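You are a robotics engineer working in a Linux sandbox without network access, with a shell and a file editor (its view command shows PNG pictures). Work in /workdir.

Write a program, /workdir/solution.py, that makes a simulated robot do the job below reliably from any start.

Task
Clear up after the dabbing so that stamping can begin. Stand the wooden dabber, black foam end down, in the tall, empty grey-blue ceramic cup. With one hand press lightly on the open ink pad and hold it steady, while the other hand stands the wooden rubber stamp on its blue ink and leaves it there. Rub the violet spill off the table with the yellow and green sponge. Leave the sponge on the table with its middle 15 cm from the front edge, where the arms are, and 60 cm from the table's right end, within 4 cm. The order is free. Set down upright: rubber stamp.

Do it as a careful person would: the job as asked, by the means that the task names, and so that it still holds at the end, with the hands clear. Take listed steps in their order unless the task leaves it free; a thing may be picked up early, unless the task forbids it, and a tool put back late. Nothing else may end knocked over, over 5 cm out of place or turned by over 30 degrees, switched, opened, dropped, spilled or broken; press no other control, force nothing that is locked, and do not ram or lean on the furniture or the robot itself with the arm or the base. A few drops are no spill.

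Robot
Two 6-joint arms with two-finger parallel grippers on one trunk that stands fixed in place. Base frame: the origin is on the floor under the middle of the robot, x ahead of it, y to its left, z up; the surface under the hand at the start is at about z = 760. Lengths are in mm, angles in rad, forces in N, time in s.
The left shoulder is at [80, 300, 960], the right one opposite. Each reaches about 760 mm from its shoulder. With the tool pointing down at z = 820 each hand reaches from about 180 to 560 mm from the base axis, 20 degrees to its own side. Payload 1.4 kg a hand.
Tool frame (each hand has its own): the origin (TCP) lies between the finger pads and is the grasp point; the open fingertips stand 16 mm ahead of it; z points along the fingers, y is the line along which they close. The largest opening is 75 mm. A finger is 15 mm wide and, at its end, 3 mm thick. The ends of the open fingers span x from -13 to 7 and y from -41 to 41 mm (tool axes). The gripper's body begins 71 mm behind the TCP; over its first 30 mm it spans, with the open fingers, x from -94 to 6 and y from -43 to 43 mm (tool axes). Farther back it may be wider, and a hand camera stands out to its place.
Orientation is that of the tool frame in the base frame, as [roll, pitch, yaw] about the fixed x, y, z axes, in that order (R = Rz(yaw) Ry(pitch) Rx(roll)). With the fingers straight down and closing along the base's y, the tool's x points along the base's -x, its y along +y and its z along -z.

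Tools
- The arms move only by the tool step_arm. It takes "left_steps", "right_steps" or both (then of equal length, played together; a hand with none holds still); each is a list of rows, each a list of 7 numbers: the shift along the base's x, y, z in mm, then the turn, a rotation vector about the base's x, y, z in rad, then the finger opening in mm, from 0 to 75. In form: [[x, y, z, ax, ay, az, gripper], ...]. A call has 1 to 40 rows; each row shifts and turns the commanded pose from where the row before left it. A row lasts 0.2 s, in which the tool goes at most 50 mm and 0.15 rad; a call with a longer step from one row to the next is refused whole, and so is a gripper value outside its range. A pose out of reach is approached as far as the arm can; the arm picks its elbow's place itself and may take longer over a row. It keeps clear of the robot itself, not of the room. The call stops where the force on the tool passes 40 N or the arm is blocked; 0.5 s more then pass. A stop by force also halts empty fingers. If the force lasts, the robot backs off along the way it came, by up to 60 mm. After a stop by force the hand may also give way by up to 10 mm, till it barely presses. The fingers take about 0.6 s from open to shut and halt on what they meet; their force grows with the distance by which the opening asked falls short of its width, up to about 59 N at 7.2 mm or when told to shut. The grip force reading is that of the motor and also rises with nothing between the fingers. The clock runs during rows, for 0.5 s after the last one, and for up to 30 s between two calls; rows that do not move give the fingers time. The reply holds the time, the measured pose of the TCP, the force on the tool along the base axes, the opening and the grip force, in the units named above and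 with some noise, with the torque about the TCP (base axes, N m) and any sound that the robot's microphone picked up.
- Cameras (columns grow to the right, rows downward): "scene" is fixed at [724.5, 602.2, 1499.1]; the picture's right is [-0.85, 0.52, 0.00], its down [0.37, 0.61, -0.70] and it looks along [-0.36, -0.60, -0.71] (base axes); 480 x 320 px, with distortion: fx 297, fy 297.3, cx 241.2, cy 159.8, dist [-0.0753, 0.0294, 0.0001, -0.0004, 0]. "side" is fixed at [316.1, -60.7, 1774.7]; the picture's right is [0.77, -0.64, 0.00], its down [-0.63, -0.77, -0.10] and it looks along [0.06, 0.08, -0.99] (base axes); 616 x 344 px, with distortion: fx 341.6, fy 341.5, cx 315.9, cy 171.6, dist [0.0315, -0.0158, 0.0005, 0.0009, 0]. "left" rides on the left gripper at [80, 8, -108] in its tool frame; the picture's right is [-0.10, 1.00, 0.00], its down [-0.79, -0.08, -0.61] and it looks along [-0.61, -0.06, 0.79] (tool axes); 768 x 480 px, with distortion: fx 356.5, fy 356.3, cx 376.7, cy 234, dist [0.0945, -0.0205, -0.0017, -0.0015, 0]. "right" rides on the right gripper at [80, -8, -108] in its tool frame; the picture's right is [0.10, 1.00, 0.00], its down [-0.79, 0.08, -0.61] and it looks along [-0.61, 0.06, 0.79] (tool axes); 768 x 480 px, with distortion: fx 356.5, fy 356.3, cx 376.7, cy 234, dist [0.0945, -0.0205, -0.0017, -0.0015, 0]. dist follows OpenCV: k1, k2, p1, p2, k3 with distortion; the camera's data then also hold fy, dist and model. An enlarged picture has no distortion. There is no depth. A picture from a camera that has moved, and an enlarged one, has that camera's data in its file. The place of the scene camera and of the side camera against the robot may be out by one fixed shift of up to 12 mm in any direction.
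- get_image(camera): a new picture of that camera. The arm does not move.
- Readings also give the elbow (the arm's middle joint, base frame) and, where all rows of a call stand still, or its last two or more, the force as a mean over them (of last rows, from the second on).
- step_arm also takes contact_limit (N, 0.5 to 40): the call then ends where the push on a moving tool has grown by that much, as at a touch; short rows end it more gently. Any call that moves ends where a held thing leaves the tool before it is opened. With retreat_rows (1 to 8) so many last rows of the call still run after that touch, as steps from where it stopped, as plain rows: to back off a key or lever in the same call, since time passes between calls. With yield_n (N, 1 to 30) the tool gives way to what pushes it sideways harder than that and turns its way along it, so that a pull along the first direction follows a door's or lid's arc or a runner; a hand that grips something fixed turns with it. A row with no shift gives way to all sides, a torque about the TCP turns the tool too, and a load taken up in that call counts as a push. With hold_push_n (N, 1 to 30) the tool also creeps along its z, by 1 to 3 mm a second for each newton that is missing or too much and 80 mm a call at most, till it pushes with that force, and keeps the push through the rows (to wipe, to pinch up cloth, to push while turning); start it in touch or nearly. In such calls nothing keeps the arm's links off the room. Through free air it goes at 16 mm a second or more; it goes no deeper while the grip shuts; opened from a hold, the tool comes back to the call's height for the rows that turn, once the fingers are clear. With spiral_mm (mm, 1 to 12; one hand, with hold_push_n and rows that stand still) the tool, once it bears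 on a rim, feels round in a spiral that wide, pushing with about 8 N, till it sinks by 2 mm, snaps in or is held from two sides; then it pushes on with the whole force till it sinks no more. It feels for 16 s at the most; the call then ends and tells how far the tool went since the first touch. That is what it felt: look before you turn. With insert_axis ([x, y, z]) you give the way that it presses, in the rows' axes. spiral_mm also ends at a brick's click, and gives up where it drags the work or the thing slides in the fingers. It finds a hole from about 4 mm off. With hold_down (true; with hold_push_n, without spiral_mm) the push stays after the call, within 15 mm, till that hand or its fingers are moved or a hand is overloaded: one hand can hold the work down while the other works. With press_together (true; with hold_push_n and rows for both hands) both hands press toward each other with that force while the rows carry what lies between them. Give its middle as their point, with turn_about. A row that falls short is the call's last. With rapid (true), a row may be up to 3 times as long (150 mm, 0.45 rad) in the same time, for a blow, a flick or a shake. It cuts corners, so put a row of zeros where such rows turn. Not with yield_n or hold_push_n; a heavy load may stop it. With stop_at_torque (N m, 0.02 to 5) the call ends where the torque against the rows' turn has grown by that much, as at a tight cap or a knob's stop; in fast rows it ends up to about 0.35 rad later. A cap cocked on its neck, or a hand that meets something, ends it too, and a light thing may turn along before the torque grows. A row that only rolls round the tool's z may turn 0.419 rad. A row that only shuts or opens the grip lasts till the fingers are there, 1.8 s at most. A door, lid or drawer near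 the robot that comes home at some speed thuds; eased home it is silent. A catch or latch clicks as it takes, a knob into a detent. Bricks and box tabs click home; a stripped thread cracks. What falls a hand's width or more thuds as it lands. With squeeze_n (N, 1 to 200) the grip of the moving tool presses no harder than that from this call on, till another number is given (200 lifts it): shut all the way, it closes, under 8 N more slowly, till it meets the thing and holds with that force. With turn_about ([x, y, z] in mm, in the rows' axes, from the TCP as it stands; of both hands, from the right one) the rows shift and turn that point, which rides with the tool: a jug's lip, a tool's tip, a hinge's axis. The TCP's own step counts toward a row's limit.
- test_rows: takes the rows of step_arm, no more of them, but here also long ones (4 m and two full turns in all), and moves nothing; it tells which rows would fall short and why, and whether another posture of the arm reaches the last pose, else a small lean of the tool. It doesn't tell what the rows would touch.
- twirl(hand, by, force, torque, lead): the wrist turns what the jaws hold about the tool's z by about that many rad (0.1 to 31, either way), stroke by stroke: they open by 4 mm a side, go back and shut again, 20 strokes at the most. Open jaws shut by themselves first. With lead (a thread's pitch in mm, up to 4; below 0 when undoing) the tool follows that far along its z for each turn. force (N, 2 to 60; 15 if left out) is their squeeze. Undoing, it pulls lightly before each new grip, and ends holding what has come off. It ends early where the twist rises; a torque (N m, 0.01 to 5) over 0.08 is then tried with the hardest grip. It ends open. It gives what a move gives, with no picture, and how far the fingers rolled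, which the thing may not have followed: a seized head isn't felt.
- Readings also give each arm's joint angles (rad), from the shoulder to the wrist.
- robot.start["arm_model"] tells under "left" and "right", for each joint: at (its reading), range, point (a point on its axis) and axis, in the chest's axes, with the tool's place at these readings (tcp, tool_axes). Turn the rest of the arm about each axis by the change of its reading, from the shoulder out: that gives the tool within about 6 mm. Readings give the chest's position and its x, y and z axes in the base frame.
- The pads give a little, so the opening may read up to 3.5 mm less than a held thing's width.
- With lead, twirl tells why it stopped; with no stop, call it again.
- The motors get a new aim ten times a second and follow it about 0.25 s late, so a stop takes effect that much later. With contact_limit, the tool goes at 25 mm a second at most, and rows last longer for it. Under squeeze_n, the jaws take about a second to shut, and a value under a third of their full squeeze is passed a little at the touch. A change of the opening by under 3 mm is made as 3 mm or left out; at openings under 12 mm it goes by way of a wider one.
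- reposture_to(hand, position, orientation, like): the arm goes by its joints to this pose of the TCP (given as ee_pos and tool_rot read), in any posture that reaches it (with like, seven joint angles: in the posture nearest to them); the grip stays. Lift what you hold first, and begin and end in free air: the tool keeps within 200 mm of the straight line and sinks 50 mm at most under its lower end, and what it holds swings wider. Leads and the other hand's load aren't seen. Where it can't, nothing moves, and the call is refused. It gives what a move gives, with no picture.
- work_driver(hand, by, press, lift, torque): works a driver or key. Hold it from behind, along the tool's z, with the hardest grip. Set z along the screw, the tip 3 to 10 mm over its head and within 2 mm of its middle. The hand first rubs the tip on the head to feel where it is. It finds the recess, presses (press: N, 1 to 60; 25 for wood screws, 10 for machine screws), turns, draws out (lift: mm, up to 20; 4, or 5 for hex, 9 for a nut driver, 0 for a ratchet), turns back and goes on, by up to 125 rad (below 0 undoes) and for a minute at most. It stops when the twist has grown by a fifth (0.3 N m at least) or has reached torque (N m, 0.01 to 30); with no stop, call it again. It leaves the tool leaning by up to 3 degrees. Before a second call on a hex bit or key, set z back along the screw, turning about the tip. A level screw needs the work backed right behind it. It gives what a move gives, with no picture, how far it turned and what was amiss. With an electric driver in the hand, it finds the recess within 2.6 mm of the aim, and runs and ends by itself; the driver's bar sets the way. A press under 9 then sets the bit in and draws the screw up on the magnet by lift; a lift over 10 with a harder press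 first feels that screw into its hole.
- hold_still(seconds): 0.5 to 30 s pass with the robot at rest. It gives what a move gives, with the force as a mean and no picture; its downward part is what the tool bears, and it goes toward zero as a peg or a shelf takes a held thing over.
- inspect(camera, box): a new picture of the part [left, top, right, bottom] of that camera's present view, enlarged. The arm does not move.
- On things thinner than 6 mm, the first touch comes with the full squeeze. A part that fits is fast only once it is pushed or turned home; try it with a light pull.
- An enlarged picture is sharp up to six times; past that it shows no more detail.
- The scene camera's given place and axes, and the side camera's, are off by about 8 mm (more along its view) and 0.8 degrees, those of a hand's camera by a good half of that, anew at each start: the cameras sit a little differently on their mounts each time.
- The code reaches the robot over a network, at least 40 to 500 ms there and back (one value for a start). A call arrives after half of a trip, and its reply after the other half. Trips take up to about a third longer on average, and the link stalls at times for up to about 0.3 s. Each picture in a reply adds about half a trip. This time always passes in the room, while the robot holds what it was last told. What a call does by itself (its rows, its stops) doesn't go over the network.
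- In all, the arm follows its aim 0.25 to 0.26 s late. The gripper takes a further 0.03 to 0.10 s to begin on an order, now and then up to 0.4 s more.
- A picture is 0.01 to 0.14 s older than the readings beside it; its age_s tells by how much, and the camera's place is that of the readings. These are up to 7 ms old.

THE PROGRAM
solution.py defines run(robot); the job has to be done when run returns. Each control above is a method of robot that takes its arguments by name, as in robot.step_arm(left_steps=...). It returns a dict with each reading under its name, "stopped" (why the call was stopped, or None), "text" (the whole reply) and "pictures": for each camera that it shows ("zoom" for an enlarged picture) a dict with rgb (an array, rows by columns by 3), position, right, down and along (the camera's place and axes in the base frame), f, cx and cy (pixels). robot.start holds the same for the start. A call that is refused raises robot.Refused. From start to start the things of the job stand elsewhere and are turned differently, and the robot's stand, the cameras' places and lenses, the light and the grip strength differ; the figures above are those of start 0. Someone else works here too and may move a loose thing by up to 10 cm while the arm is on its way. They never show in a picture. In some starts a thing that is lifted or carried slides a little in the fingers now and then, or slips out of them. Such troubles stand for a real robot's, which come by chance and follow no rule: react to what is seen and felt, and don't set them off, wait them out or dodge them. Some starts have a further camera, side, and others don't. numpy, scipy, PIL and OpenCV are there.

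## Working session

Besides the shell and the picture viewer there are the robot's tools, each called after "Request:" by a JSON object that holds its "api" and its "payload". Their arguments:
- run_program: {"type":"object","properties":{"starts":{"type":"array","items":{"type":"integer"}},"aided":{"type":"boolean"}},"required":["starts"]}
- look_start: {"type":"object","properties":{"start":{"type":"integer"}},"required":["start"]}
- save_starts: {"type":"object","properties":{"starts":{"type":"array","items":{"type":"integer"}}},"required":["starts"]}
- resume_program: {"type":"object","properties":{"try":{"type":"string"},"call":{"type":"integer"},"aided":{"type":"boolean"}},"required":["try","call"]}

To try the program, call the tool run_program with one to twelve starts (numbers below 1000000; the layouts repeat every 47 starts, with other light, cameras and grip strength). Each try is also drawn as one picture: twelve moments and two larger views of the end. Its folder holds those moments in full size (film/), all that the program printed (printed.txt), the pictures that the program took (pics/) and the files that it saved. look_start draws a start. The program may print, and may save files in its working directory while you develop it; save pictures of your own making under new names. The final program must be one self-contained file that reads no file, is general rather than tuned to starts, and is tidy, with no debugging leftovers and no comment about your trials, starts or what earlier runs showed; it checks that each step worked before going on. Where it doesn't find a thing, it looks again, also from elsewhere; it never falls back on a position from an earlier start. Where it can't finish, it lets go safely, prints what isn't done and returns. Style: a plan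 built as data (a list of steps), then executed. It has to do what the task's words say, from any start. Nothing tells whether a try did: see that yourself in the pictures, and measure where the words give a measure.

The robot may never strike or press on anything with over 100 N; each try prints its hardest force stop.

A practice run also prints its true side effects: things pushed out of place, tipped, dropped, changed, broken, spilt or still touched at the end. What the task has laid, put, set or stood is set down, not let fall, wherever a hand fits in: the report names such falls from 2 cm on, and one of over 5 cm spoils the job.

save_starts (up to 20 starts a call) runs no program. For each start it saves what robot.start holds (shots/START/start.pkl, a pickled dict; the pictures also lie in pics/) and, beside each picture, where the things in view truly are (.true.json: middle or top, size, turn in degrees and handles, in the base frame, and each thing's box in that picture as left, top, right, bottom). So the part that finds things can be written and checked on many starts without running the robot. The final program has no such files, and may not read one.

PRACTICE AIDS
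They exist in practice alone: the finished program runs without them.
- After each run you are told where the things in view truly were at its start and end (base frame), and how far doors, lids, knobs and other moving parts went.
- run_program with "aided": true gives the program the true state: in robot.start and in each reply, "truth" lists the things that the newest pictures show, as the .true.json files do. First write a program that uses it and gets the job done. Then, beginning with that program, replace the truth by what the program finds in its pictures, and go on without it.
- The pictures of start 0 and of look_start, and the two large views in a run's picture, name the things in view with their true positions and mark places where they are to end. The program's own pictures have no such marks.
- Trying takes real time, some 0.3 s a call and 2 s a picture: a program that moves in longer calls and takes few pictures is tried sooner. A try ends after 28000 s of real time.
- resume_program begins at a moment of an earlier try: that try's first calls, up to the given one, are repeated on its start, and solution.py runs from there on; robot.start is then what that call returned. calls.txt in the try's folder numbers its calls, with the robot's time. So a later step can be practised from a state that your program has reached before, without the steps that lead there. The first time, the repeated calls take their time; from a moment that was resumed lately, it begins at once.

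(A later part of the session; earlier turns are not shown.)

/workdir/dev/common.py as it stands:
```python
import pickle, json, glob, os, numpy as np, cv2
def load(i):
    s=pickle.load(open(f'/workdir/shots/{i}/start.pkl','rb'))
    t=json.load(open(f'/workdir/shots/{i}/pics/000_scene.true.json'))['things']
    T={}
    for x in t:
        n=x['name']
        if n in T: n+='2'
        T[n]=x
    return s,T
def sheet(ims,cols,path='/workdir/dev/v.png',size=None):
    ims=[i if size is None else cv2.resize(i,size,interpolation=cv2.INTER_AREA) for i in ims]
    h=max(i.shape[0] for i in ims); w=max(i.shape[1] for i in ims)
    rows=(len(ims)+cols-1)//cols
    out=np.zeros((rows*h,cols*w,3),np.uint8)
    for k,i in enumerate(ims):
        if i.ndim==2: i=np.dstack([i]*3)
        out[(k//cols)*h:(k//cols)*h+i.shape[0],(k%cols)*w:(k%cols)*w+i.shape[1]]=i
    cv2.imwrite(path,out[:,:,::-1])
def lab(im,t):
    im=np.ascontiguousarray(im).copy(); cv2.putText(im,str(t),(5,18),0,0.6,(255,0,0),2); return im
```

View /workdir/runs/011_start3/film.png

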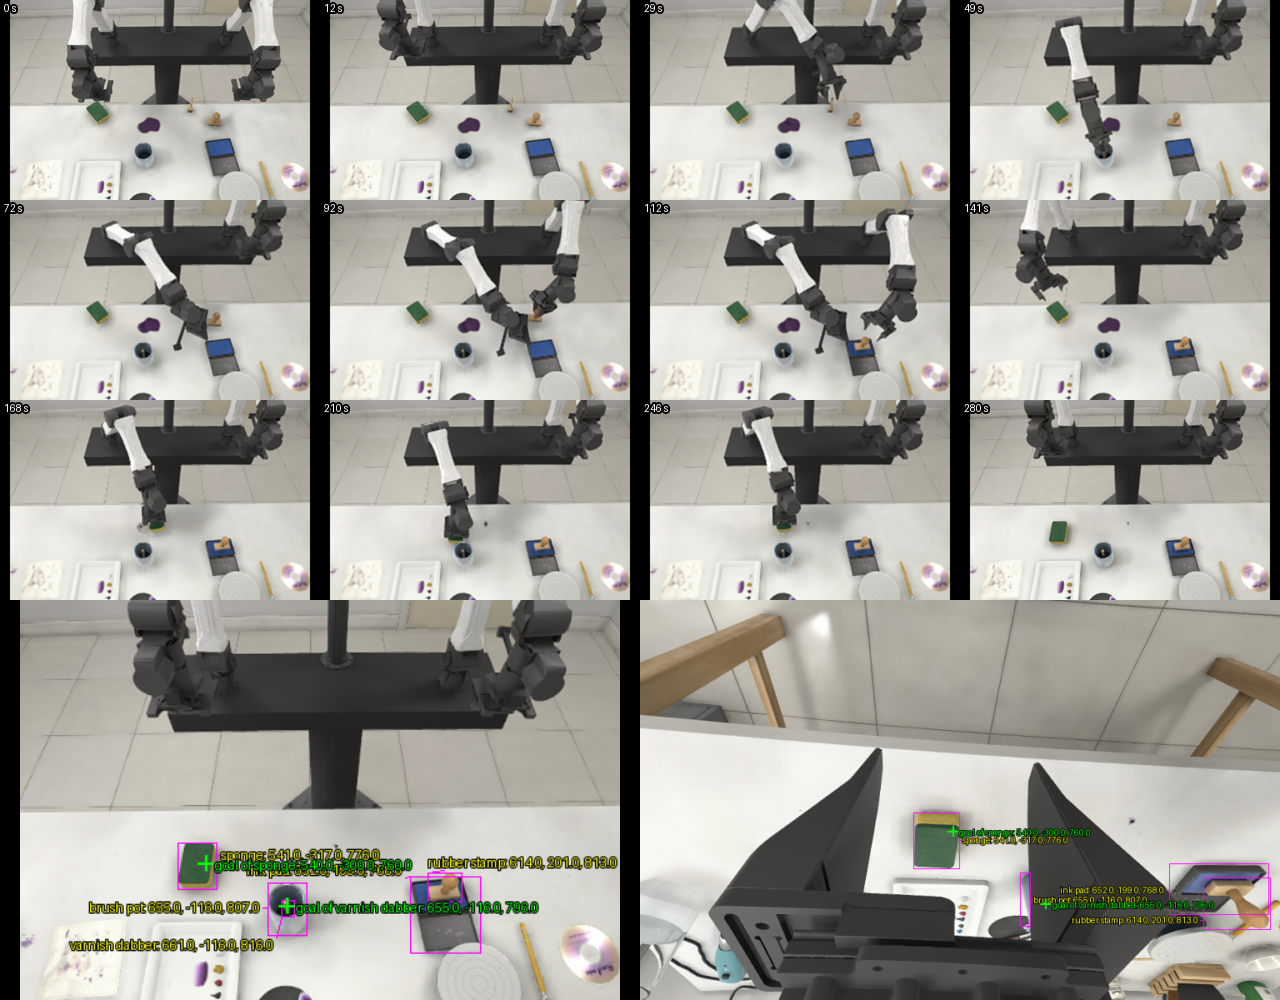

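```bash
cd /workdir/dev; sed -n '/STEP rub/,/violet 0/p' ../runs/011_start3/log.txt | grep -v sight | cut -c1-125 | sed -n 14,36p; grep -m1 "held thing left" ../runs/011_start3/log.txt | cut -c130-600; echo; sed -n '/NOTE rub/,/violet 0/p' ../runs/011_start1/log.txt | grep -v sight | cut -c1-125; ls ../runs/011_start3/look* | wc -l; grep " look " ../runs/011_start3/log.txt | tail -12 | cut -c1-200
```

```text
 155.9 #101 NOTE violet 4576 0.583908202991599
 155.9 #101 NOTE rub [0.2 0.  0.  0.  0.  0.  0.  0.  0.  0.  0.  0.  0.  0.  0.  0.  0.  1. ]
 159.1 #102   r 8 [116.2 -32.9 -99.9] -> [491.9 -97.4 831.6] F [-3.3 -1.8  0.6] w 44.3 6.7   
 160.7 #103   r 5 [  1.3  -4.6 -31.9] -> [ 498.  -101.6  803.4] F [-0.6  0.4  1.4] w 44.3 7.3   
 161.6 #104   r 1 [-4.8 -0.4 -3.7] -> [ 493.2 -103.3  797.7] F [0.9 0.8 0.9] w 44.3 7.3   
 165.3 #105   r 15 [0. 0. 0.] -> [ 494.2 -102.9  783.2] F [-0.9  0.8  5.7] w 44.6 7.8 {'hold_push_n': 4.0, 'insert_axis': [0,
 168.3 #106   r 15 [-22.6 -68.7   0. ] -> [482.6 -65.2 788.7] F [-4.3 -2.4  1.5] w 44.3 7.2 {'hold_push_n': 4.0, 'insert_axis
 170.0 #107   l 1 [0 0 0] -> [259.8 319.5 973.1] F [-0.3 -0.5  0. ] w 59.8 0.0 {'seconds': 1.0}  
 170.0 #107   r 1 [0 0 0] -> [482.2 -65.  788.6] F [-4.1 -1.5  1. ] w 44.3 7.5 {'seconds': 1.0}  
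 172.4 #108   r 10 [ -10.6 -106.6   -5.4] -> [482.3 -89.2 786. ] F [-2.7 -0.1  1.4] w 44.3 7.4 {'hold_push_n': 4.0, 'insert_a
 174.1 #109   l 1 [0 0 0] -> [259.9 319.4 973.1] F [-0.1  0.1  0.8] w 59.8 0.1 {'seconds': 1.0}  
 174.1 #109   r 1 [0 0 0] -> [482.3 -88.9 786.1] F [-2.8 -1.5  1.3] w 44.3 7.1 {'seconds': 1.0}  
 176.3 #110   r 8 [-10.7 -82.7  -2.9] -> [ 482.5 -109.   786.5] F [-3.5 -3.   1.4] w 44.3 7.3 {'hold_push_n': 4.0, 'insert_ax
 178.0 #111   l 1 [0 0 0] -> [259.8 319.3 973.1] F [-1.1  0.   0.4] w 59.8 0.1 {'seconds': 1.0}  
 178.0 #111   r 1 [0 0 0] -> [ 482.4 -108.7  786.5] F [-1.9 -0.5  1.4] w 44.3 7.6 {'seconds': 1.0}  
 180.3 #112   r 7 [-10.8 -62.9  -3.3] -> [ 483.2 -128.7  783.7] F [0.1 0.7 0.3] w 44.3 7.4 {'hold_push_n': 4.0, 'insert_axis'
 182.0 #113   l 1 [0 0 0] -> [260.  319.1 973.3] F [ 1.1 -0.1 -0.1] w 59.8 0.1 {'seconds': 1.0}  
 182.0 #113   r 1 [0 0 0] -> [ 483.1 -128.2  783.8] F [-1.3 -0.1  0.8] w 44.3 7.3 {'seconds': 1.0}  
 183.7 #114   r 5 [-11.5 -43.4  -0.6] -> [ 480.9 -152.2  780.4] F [3.3 6.  5.1] w 44.3 7.3 {'hold_push_n': 4.0, 'insert_axis'
 185.9 #115   r 12 [  7.1 117.8   0. ] -> [ 488.3 -160.5  786.5] F [5.  2.3 1.8] w 44.3 6.9 {'hold_push_n': 4.0, 'insert_axis
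 187.6 #116   l 1 [0 0 0] -> [260.  319.2 973.3] F [-0.3 -1.   0.1] w 59.8 0.0 {'seconds': 1.0}  
 187.6 #116   r 1 [0 0 0] -> [ 488.6 -160.7  786.4] F [1.1 0.5 1.2] w 44.3 7.6 {'seconds': 1.0}  
 189.4 #117   r 12 [ -0.6 126.3  -6. ] -> [ 490.8 -155.2  784.3] F [0.6 1.9 2.1] w 44.6 8.0 {'hold_push_n': 4.0, 'insert_axis
0, 0, -1]} stopped in row 12 (right hand): the held thing left the tool; the commanded pose is now the measured one 

 282.9 #128 NOTE rub [0.3 0.4 1.  1.  0.9 0.2 0.  0.  0.  0.  0.  0.  0.  0.6 0.2 1.  1.  1. ]
 286.2 #129   r 11 [ -9.2 141.5 -95.3] -> [404.5 -93.5 830.7] F [-1.4 -1.2  2.3] w 43.7 7.5   
 287.0 #130   r 1 [ 0.2  0.3 -7. ] -> [402.7 -94.6 819.3] F [-1.9 -0.7  1.1] w 43.7 7.5   
 288.3 #131   r 4 [  2.    1.4 -25.6] -> [409.6 -90.3 799. ] F [1.1 0.1 2.3] w 43.7 7.4   
 289.1 #132   r 1 [-4.9 -2.9 -5.3] -> [403.3 -93.7 790.1] F [2.7 1.2 0.4] w 43.7 7.6   
 292.7 #133   r 15 [0. 0. 0.] -> [404.4 -92.7 777.7] F [-1.2 -1.9  6.7] w 43.9 7.9 {'hold_push_n': 4.0, 'insert_axis': [0, 0,
 296.2 #134   r 15 [ 41.5 -64.4   0. ] -> [ 423.2 -121.5  778.1] F [-10.9   4.5   7.3] w 43.3 4.1 {'hold_push_n': 4.0, 'inser
 299.2 #135   r 12 [-83.   26.4   0. ] -> [ 414.5 -125.3  782.4] F [ 8.5 -0.5  5.4] w 43.3 5.2 {'hold_push_n': 4.0, 'insert_a
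 302.7 #136   r 15 [46.9 12.1  0. ] -> [382.2 -98.2 781.5] F [-11.3   0.5   8.6] w 43.3 5.3 {'hold_push_n': 4.0, 'insert_axis
 306.3 #137   r 15 [-26.5  47.    0. ] -> [423.1 -78.1 782.6] F [ 8.1 -1.7  5.2] w 43.3 4.7 {'hold_push_n': 4.0, 'insert_axis
 309.9 #138   r 15 [ 44.5 -15.2   0. ] -> [400.3 -61.3 781.7] F [-9.7  0.9  9.3] w 43.3 5.3 {'hold_push_n': 4.0, 'insert_axis
 313.4 #139   r 15 [-52.4 -11.8   0. ] -> [430.7 -92.6 782.6] F [ 8.4 -0.6  6.7] w 43.0 4.4 {'hold_push_n': 4.0, 'insert_axis
 317.2 #140   r 16 [ 23.  -42.5   0. ] -> [ 392.6 -101.1  780.7] F [-8.7  4.2  9.6] w 43.3 5.0 {'hold_push_n': 4.0, 'insert_a
 320.8 #141   r 15 [-60.2 -15.9   0. ] -> [ 398.7 -146.6  781.3] F [ 8.8 -0.3  7.1] w 43.0 4.2 {'hold_push_n': 4.0, 'insert_a
 322.3 #142   r 5 [ 0.  0. 45.] -> [ 333.2 -161.9  795.5] F [ 0.3  0.7 -2.1] w 43.7 7.5   
 324.4 #143   r 7 [65.5 15.3 30.8] -> [ 393.6 -145.   825. ] F [-1.5 -0.6  0.1] w 43.7 7.1   
 327.8 #144   r 11 [-155.8   53.8   69. ] -> [244.7 -89.1 903. ] F [ 0.4 -0.2  1. ] w 43.7 7.2   
 327.8 #145 look 34 right None 0.00 cam [-0.7 -1.1  0.7] [ 0.1 -0.4 -2.9] load 0.72 at [-2.4  1.5 24.6] axis [-25.9  -0.2 -96
 327.8 #145 NOTE violet 0 0.5330237005669012
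27
 110.4 #77 look 16 left stamp 0.80 cam [ -2.7   2.9 -11.3] [ 1.6  3.9 -4.1] 
 123.1 #83 look 17 left stamp 0.79 cam [ 0.2  8.3 -9.9] [ 2.3  3.5 -3.1] 
 131.4 #86 look 18 right None 0.00 cam [ 0.3 -3.6 -4.6] [-0.1  4.7 -0.8] 
 134.9 #89 look 19 right None 0.00 cam [ 0.2 -2.1 -2.7] [-0.1  4.3 -0.8] 
 141.7 #92 look 20 right sponge 0.57 cam [-0.7  4.7 -1.2] [ 4.2  2.1 -0.6] 
 144.5 #95 look 21 right sponge 1.00 cam [-1.   4.6 -1.3] [ 4.5  1.7 -0.7] 
 155.9 #101 look 22 right None 0.00 cam [-0.9 -0.3 -3.8] [ 3.5  4.1 -3.6] load 0.66 at [ 0.8  1.5 26.5] axis [-23.6  -1.4 -97.2] err [ 1.2  9.  -2.2]
 255.9 #152 look 23 right None 0.00 cam [-1.7 -2.8 -2.7] [ 2.   4.4 -2.4] load 0.64 at [ 0.8  1.5 26.5] axis [-23.6  -1.4 -97.2] err [-0.6  8.5  0.1]
 257.8 #154 look 24 right None 0.00 cam [-2.1 -4.4 -1.9] [ 2.   4.6 -2.4] load 0.64 at [ 0.8  1.5 26.5] axis [-23.6  -1.4 -97.2] err [-0.7  7.8  1.1]
 257.8 #155 look 25 right None 0.00 cam [-2.  -4.2 -1.9] [ 2.   4.6 -2.4] load 0.64 at [ 0.8  1.5 26.5] axis [-23.6  -1.4 -97.2] err [-0.6  7.9  1.1]
 263.8 #157 look 26 right None 0.00 cam [-1.1 -2.3 -1. ] [ 1.8  4.2 -2.2] load 0.66 at [ 0.8  1.5 26.5] axis [-23.6  -1.4 -97.2] err [-0.3 -1.3 -1.5]
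 276.6 #166 look 27 right sponge 0.83 cam [-1.1 -1.9 -3.2] [ 3.2  2.5 -2.1] 
```

```bash
cd /workdir; cat > solution.py <<'E'
import numpy as np, cv2
np.set_printoptions(linewidth=200,suppress=True,precision=1)
def run(robot):
    def go(rows,w,tag,**k):
        r=robot.step_arm(right_steps=[[*map(float,x),0,0,0,w] for x in rows],**k)
        print(tag,np.array(r['right_ee_pos']),'F',np.array(r['right_ft_force']),'w',r['right_grip_width'],r['right_grip_force'],(r['stopped'] or '')[:30]); return r
    P=dict(insert_axis=[0,0,-1])
    for w in (44,38,32):
        go([[0,0,0]]*4,w,'grip %d'%w)
        go([[0,0,0]]*8,w,' down',hold_push_n=1.5,**P)
        go([[0,10,0]]*6,w,' +60',hold_push_n=1.5,**P)
        go([[0,-10,0]]*12,w,' -120',hold_push_n=1.5,**P)
        go([[0,10,0]]*6,w,' +60',hold_push_n=1.5,**P)
        go([[-10,0,0]]*5,w,' x-50',hold_push_n=1.5,**P)
        go([[10,0,0]]*5,w,' x+50',hold_push_n=1.5,**P)
        go([[0,0,6]]*4,w,' up')
    go([[0,0,20]]*4+[[-10,-30,0]]*7,32,'away')
    p=robot.inspect(camera='side',box=[250,120,370,240])
E
grep -n "" runs/011_start3/calls.txt | sed -n 103,107p | cut -c1-150
```

```text
103:103 160.7 s step_arm
104:104 161.6 s step_arm
105:105 165.3 s step_arm
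106:106 168.3 s step_arm
107:107 170.0 s hold_still
```

Request:
{"api": "resume_program", "payload": {"try": "011_start3", "call": 104, "aided": true}}

```text
start 3: the program ran to its end; ended at 211 s after 26 calls; force stops 0; side effects: sponge is still touched; picture: runs/012_start3/film.png
truly, at the start (base frame, mm): varnish dabber middle [424.0, 88.0, 810.0], turned -129.0 degrees; brush pot middle [658.0, -114.0, 807.0], turned -88.0 degrees; rubber stamp middle [494.0, 189.0, 799.0], turned 84.0 degrees; ink pad middle [652.0, 199.0, 768.0], turned -83.0 degrees; ink pad top [616.0, 195.0, 774.0], turned -83.0 degrees; sponge middle [439.0, -337.0, 776.0]; craft table top [788.0, -100.0, 760.0], turned -90.0 degrees; yellow wide brush middle [760.0, 359.0, 765.0], turned 3.0 degrees; old silver disc middle [740.0, 480.0, 761.0], turned -78.0 degrees; paint palette middle [794.0, -297.0, 765.0], turned -89.0 degrees; turntable plate middle [800.0, 230.0, 801.0], turned to -0.0 degrees (shut 0.0, open 360.0); paint rag middle [737.0, -516.0, 761.0], its own corners [[656.0, -449.0, 761.0], [675.0, -596.0, 763.0], [817.0, -581.0, 767.0], [804.0, -436.0, 762.0]], 100% lying open; painting turntable middle [800.0, 230.0, 776.0], turned -90.0 degrees
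truly, at the end (base frame, mm): varnish dabber middle [661.0, -116.0, 816.0], turned -126.0 degrees; brush pot middle [655.0, -116.0, 807.0], turned -86.0 degrees; rubber stamp middle [614.0, 201.0, 813.0], turned 96.0 degrees; ink pad middle [652.0, 199.0, 768.0], turned -85.0 degrees; ink pad top [617.0, 196.0, 774.0], turned -85.0 degrees; sponge middle [436.0, -222.0, 851.0]; craft table top [788.0, -100.0, 760.0], turned -90.0 degrees; paint palette middle [794.0, -297.0, 765.0], turned -89.0 degrees; paint rag middle [737.0, -516.0, 761.0], its own corners [[656.0, -449.0, 761.0], [675.0, -596.0, 763.0], [817.0, -581.0, 767.0], [804.0, -436.0, 762.0]], 100% lying open; half-painted disc middle [846.0, -119.0, 761.0], turned 12.0 degrees
truly, parts that move: turntable plate turns from 0 (shut) to 360 (open) degrees: -0 at the start, -0 to -0 on the way, -0 at the end; brown flat brush bristles turns from 0 (shut) to 65 (open) degrees: 0.2 at the start, 0.2 to 0.2 on the way, 0.2 at the end
grip 44 [ 493.1 -103.4  797.6] F [-0.5  0.1  2.5] w 44.3 6.9 
 down [ 493.5 -103.2  785.6] F [-0.6  1.2  3.1] w 44.6 7.5 
 +60 [498.3 -54.1 784.5] F [-6.5 -6.2  4.8] w 44.3 7.2 
 -120 [503.1 -68.8 787.2] F [-3.2 -1.1  0.6] w 44.3 7.6 stopped in row 8 (right hand):
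 +60 [509.9 -20.6 783.8] F [-6.1 -7.5  5.3] w 44.6 7.4 
 x-50 [486.3  -8.6 785.4] F [9.3 3.3 4.2] w 44.6 7.8 
 x+50 [491.5 -12.1 782.5] F [-11.6  -7.3   6.6] w 44.6 7.5 
 up [499.3  -9.4 790.7] F [-8.1 -5.6 -0.1] w 44.3 6.9 
grip 38 [499.5  -9.5 790.7] F [-5.9 -3.9  1.2] w 39.1 8.3 
 down [500.7  -8.9 786.3] F [-3.4 -2.2  3.7] w 39.1 9.3 
 +60 [510.3  41.  785.9] F [-6.6 -8.3  3.5] w 39.1 9.0 
 -120 [518.3 -25.4 785.2] F [3.4 7.  4.6] w 38.8 6.6 
 +60 [517.4 -18.6 783.5] F [-7.2 -6.1  6.8] w 39.1 8.9 
 x-50 [494.1  -7.1 785.2] F [10.3  3.4  3.6] w 39.1 8.7 
 x+50 [498.1 -10.5 782.7] F [-8.5 -4.9  7.3] w 39.1 9.6 
 up [500.  -10.6 787.7] F [-4.7 -1.9  1. ] w 39.1 9.2 
grip 32 [501.2 -10.1 788.7] F [-4.2 -1.   2.6] w 33.5 10.6 
 down [502.1  -9.8 787.3] F [-2.  -0.1  3.3] w 33.5 11.2 
 +60 [510.7  41.1 786.9] F [-7.  -7.4  3.5] w 33.5 11.3 
 -120 [519.  -27.2 784.2] F [3.8 6.1 4.4] w 33.2 9.4 
 +60 [517.7 -20.1 783.3] F [-6.2 -7.5  7.2] w 33.5 11.5 
 x-50 [489.1  -6.3 785. ] F [6.6 1.5 3.9] w 33.5 11.6 
 x+50 [496.2 -10.  782.3] F [-9.7 -5.8  6.9] w 33.5 11.5 
 up [496.3 -10.7 786.5] F [-3.3 -1.3  1.1] w 33.5 10.9 
away [ 432.9 -221.4  860.8] F [ 5.4  1.7 -0.7] w 33.5 11.1
```

```bash
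cd /workdir/dev; ls ../runs/012_start3/pics | tail -3; python3 - <<'E'
from common import *
import glob
a=cv2.imread(sorted(glob.glob('/workdir/runs/012_start3/pics/*.png'))[-1])
ims=[a[:,:,::-1]]+[cv2.imread('/workdir/runs/011_start3/look%02d.jpg'%k)[:,:,::-1] for k in (22,23,24)]+[cv2.imread(sorted(glob.glob('/workdir/runs/011_start1/look*.jpg'))[k])[:,:,::-1] for k in (33,34)]
sheet(ims,3,size=(512,320))
E
```

```text
157_zoom.json
157_zoom.png
```

View /workdir/dev/v.png

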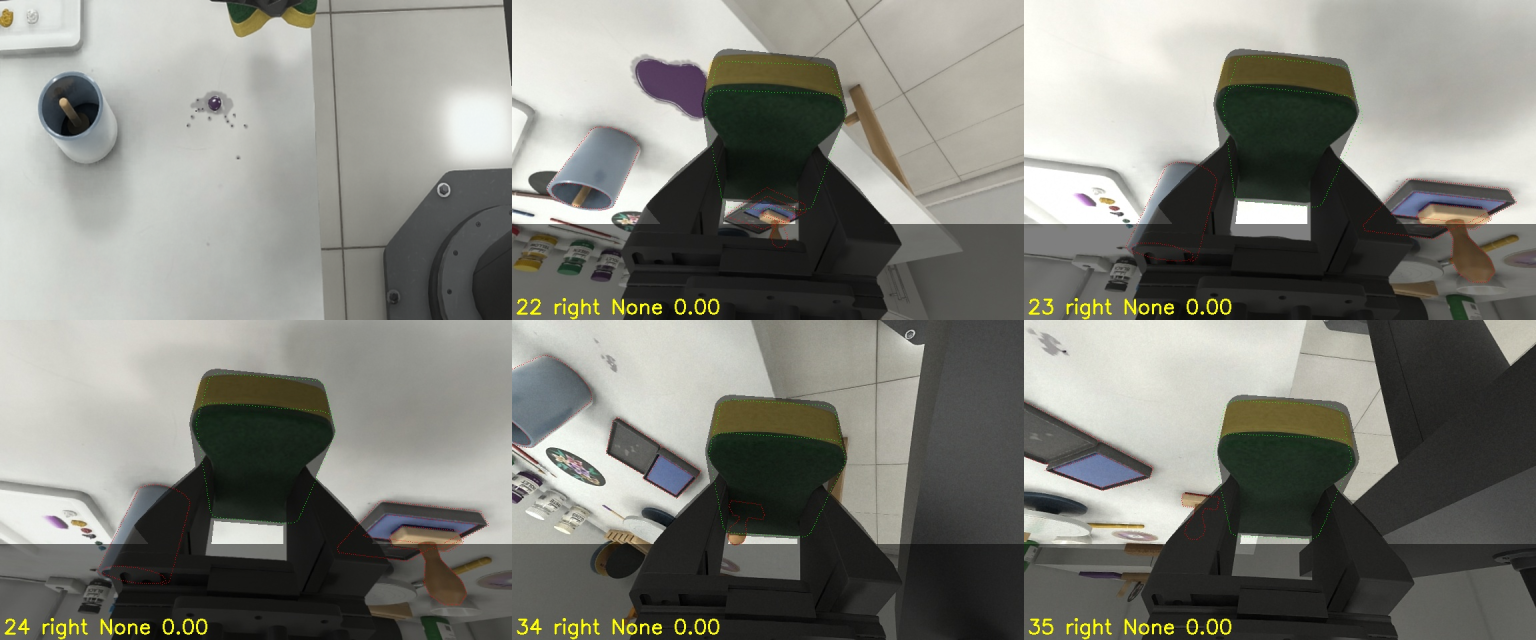

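```bash
cd /workdir; cat > solution.py <<'E'
import numpy as np, cv2
np.set_printoptions(linewidth=200,suppress=True,precision=1)
def run(robot):
    S={'r':robot.start}; w=38
    def at(): return np.array(S['r']['right_ee_pos'])
    def go(d,n,**k):
        S['r']=r=robot.step_arm(right_steps=[[*map(float,np.array(d)/n),0,0,0,w]]*n,**k)
        if r['stopped']: print('stop')
    def to(p,pace=25):
        for _ in range(3):
            d=np.array(p)-at()
            if np.linalg.norm(d)<4: break
            go(d,int(np.linalg.norm(d)/pace)+1)
    P=dict(insert_axis=[0,0,-1],hold_push_n=1.5)
    def drag(goals,pace):
        strain=np.zeros(3)
        for g in goals:
            for _ in range(3):
                b=at(); d=(np.array([*g,0])-b)*[1,1,0]
                if np.linalg.norm(d)<8: break
                go(d,int(np.linalg.norm(d)/pace)+1,**P); strain+=(d-(at()-b))*[1,1,0]
            print(g,at(),strain)
        go(-strain,3,**P); print(' relaxed',at())
    def shot(k):
        to(at()+[0,0,50]); print(' up',at()); to([450,-330,880]); cv2.imwrite('s%d.png'%k,robot.inspect(camera='side',box=[250,140,340,230])['pictures']['zoom']['rgb'][:,:,::-1])
    def down(x,y,n=8):
        to([x,y,840]); to([x,y,798],10); go([0,0,0],n,**P)
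    go([0,0,0],4); shot(0)
    down(497,-100,10); shot(1)
    down(497,-100,25); shot(2)
    down(497,-100); drag([(497,-80),(497,-120),(497,-100)],5); shot(3)
    down(497,-100); drag([(497,-60),(497,-140),(497,-100)],5); shot(4)
    down(497,-100); drag([(520,-60),(520,-140),(475,-140),(475,-60),(497,-100)],8); shot(5)
E
```

```text
(no output)
```

Request:
{"api": "resume_program", "payload": {"try": "011_start3", "call": 104}}

```text
start 3: the program ran to its end; ended at 307 s after 90 calls; force stops 0; side effects: sponge is still touched; picture: runs/013_start3/film.png
truly, at the start (base frame, mm): varnish dabber middle [424.0, 88.0, 810.0], turned -129.0 degrees; brush pot middle [658.0, -114.0, 807.0], turned -88.0 degrees; rubber stamp middle [494.0, 189.0, 799.0], turned 84.0 degrees; ink pad middle [652.0, 199.0, 768.0], turned -83.0 degrees; ink pad top [616.0, 195.0, 774.0], turned -83.0 degrees; sponge middle [439.0, -337.0, 776.0]; craft table top [788.0, -100.0, 760.0], turned -90.0 degrees; yellow wide brush middle [760.0, 359.0, 765.0], turned 3.0 degrees; old silver disc middle [740.0, 480.0, 761.0], turned -78.0 degrees; paint palette middle [794.0, -297.0, 765.0], turned -89.0 degrees; turntable plate middle [800.0, 230.0, 801.0], turned to -0.0 degrees (shut 0.0, open 360.0); paint rag middle [737.0, -516.0, 761.0], its own corners [[656.0, -449.0, 761.0], [675.0, -596.0, 763.0], [817.0, -581.0, 767.0], [804.0, -436.0, 762.0]], 100% lying open; painting turntable middle [800.0, 230.0, 776.0], turned -90.0 degrees
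truly, at the end (base frame, mm): varnish dabber middle [661.0, -116.0, 816.0], turned -126.0 degrees; brush pot middle [655.0, -116.0, 807.0], turned -86.0 degrees; rubber stamp middle [614.0, 201.0, 813.0], turned 96.0 degrees; ink pad middle [652.0, 199.0, 768.0], turned -85.0 degrees; ink pad top [617.0, 196.0, 774.0], turned -85.0 degrees; sponge middle [457.0, -328.0, 870.0]; craft table top [788.0, -100.0, 760.0], turned -90.0 degrees; paint rag middle [737.0, -516.0, 761.0], its own corners [[656.0, -449.0, 761.0], [675.0, -596.0, 763.0], [817.0, -581.0, 767.0], [804.0, -436.0, 762.0]], 100% lying open; paint palette middle [794.0, -297.0, 765.0], turned -89.0 degrees; rinse jar middle [870.0, -465.0, 805.0], turned -90.0 degrees
truly, parts that move: turntable plate turns from 0 (shut) to 360 (open) degrees: -0 at the start, -0 to -0 on the way, -0 at the end; brown flat brush bristles turns from 0 (shut) to 65 (open) degrees: 0.2 at the start, 0.2 to 0.2 on the way, 0.2 at the end
 up [ 492.  -105.2  846.7]
 up [500.7 -97.6 837.7]
 up [498.8 -98.8 835.5]
(497, -80) [499.1 -80.8 785. ] [-4.3 10.   0. ]
(497, -120) [ 501.6 -118.7  781.8] [-16.9 -39.2   0. ]
(497, -100) [ 496.9 -109.9  782.5] [-20.4   3.7   0. ]
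 relaxed [ 500.5 -112.2  781.5]
 up [ 498.7 -111.5  827.4]
(497, -60) [499.8 -59.3 784.5] [-7.1 10.   0. ]
(497, -140) [ 503.  -147.8  781.4] [-26.2 -31.7   0. ]
(497, -100) [ 489.  -104.6  782.9] [-7.1 20.2  0. ]
 relaxed [ 490.9 -106.7  781.6]
 up [ 489.2 -105.9  831.1]
(520, -60) [522.1 -61.7 784.4] [-1.3 10.2  0. ]
(520, -140) [ 527.7 -149.   781.5] [-25.4 -30.9   0. ]
(475, -140) [ 478.4 -148.   782.4] [-52.3   9.1   0. ]
(475, -60) [474.8 -42.7 783.5] [6.2 7.9 0. ]
(497, -100) [ 507.7 -104.3  781.6] [ -8.  -27.1   0. ]
 relaxed [ 508.2 -100.8  781.2]
 up [ 510.  -100.1  833.6]
```

```bash
cd /workdir/dev; python3 - <<'E'
from common import *
import glob
d=sorted(glob.glob('/workdir/runs/*'))[-1]
sheet([cv2.imread(f)[:,:,::-1] for f in sorted(glob.glob(d+'/s?.png'))],3,size=(420,420))
E
```

```text
(no output)
```

View /workdir/dev/v.png

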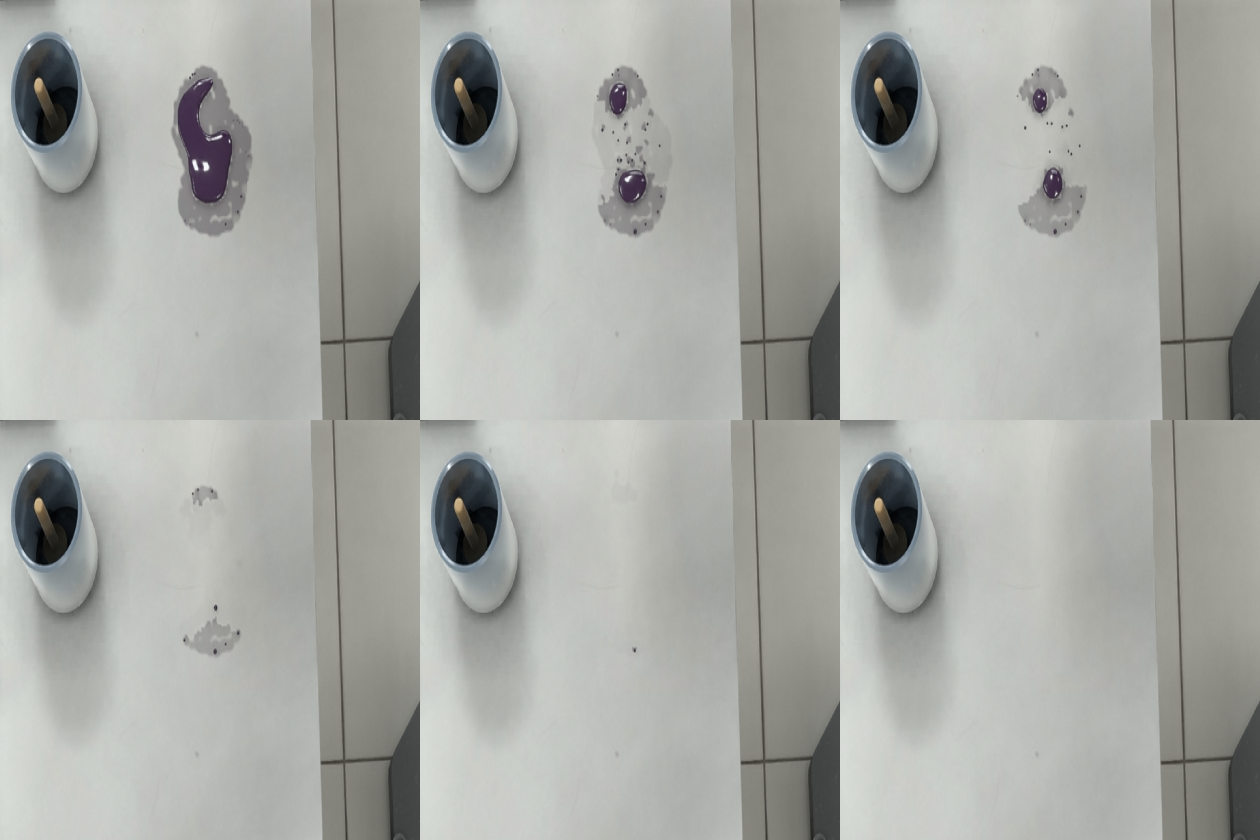

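```bash
cd /workdir/dev; grep -B4 "NOTE corner" ../runs/011_start3/log.txt | cut -c1-130; grep -B2 "NOTE corner" ../runs/011_start1/log.txt | cut -c1-130; python3 - <<'E'
from common import *
import glob
L=lambda r,k: cv2.imread('/workdir/runs/%s/look%02d.jpg'%(r,k))[:,:,::-1]
sheet([L('011_start3',18),L('011_start3',19),L('011_start1',29),L('011_start1',30),L('011_start3',13),L('011_start3',15)],3,size=(512,320))
E
```

```text
 123.1 #83 NOTE STEP measure the table's right front corner
 126.5 #84   l 11 [-338.2  102.7   57.3] -> [262.1 319.6 974. ] F [4.6 0.5 0.8] w 59.8 0.0   
 131.4 #85   r 20 [  94.5 -438.8 -151.4] -> [ 355.7 -759.   846.3] F [-6.6 10.  -0.4] w 0.0 15.7   
 131.4 #86 look 18 right None 0.00 cam [ 0.3 -3.6 -4.6] [-0.1  4.7 -0.8] 
 131.4 #86 NOTE corner 41.43067026138306 -150 [ 390. -950.  760.]
 133.8 #87   r 6 [ -0.  -60.3  49.4] -> [ 355.  -817.   879.7] F [ 4.3 -5.9 -0.4] w 0.0 15.7   
 134.9 #88   r 2 [ 0.7 -2.3 16. ] -> [ 355.  -819.6  892.2] F [-1.   2.  -2.7] w 0.0 15.6   
 134.9 #89 look 19 right None 0.00 cam [ 0.2 -2.1 -2.7] [-0.1  4.3 -0.8] 
 134.9 #89 NOTE corner 78.16047620773315 32.02775160101771 [ 390. -918.  760.]
 262.4 #115   r 18 [ 125.2 -441.5 -130.7] -> [ 387.3 -764.4  842.4] F [ 0.5 -0.8  0.4] w 0.0 0.1   
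 262.4 #116 look 29 right None 0.00 cam [-0.4 -0.2  1.1] [ 0.9  0.3 -2.2] 
 262.4 #116 NOTE corner 98.89429187774658 -113.74758778181274 [ 285.  -913.7  760. ]
 264.6 #117   r 7 [-171.8  -55.6   62.9] -> [ 216.9 -821.3  894.5] F [  3.6 -10.9   1.2] w 0.0 0.0   
 264.6 #118 look 30 right None 0.00 cam [-0.3 -0.1  0.7] [ 0.9  0.3 -2.1] 
 264.6 #118 NOTE corner 112.34131526947021 9.083844992999843 [ 285.  -904.7  760. ]
```

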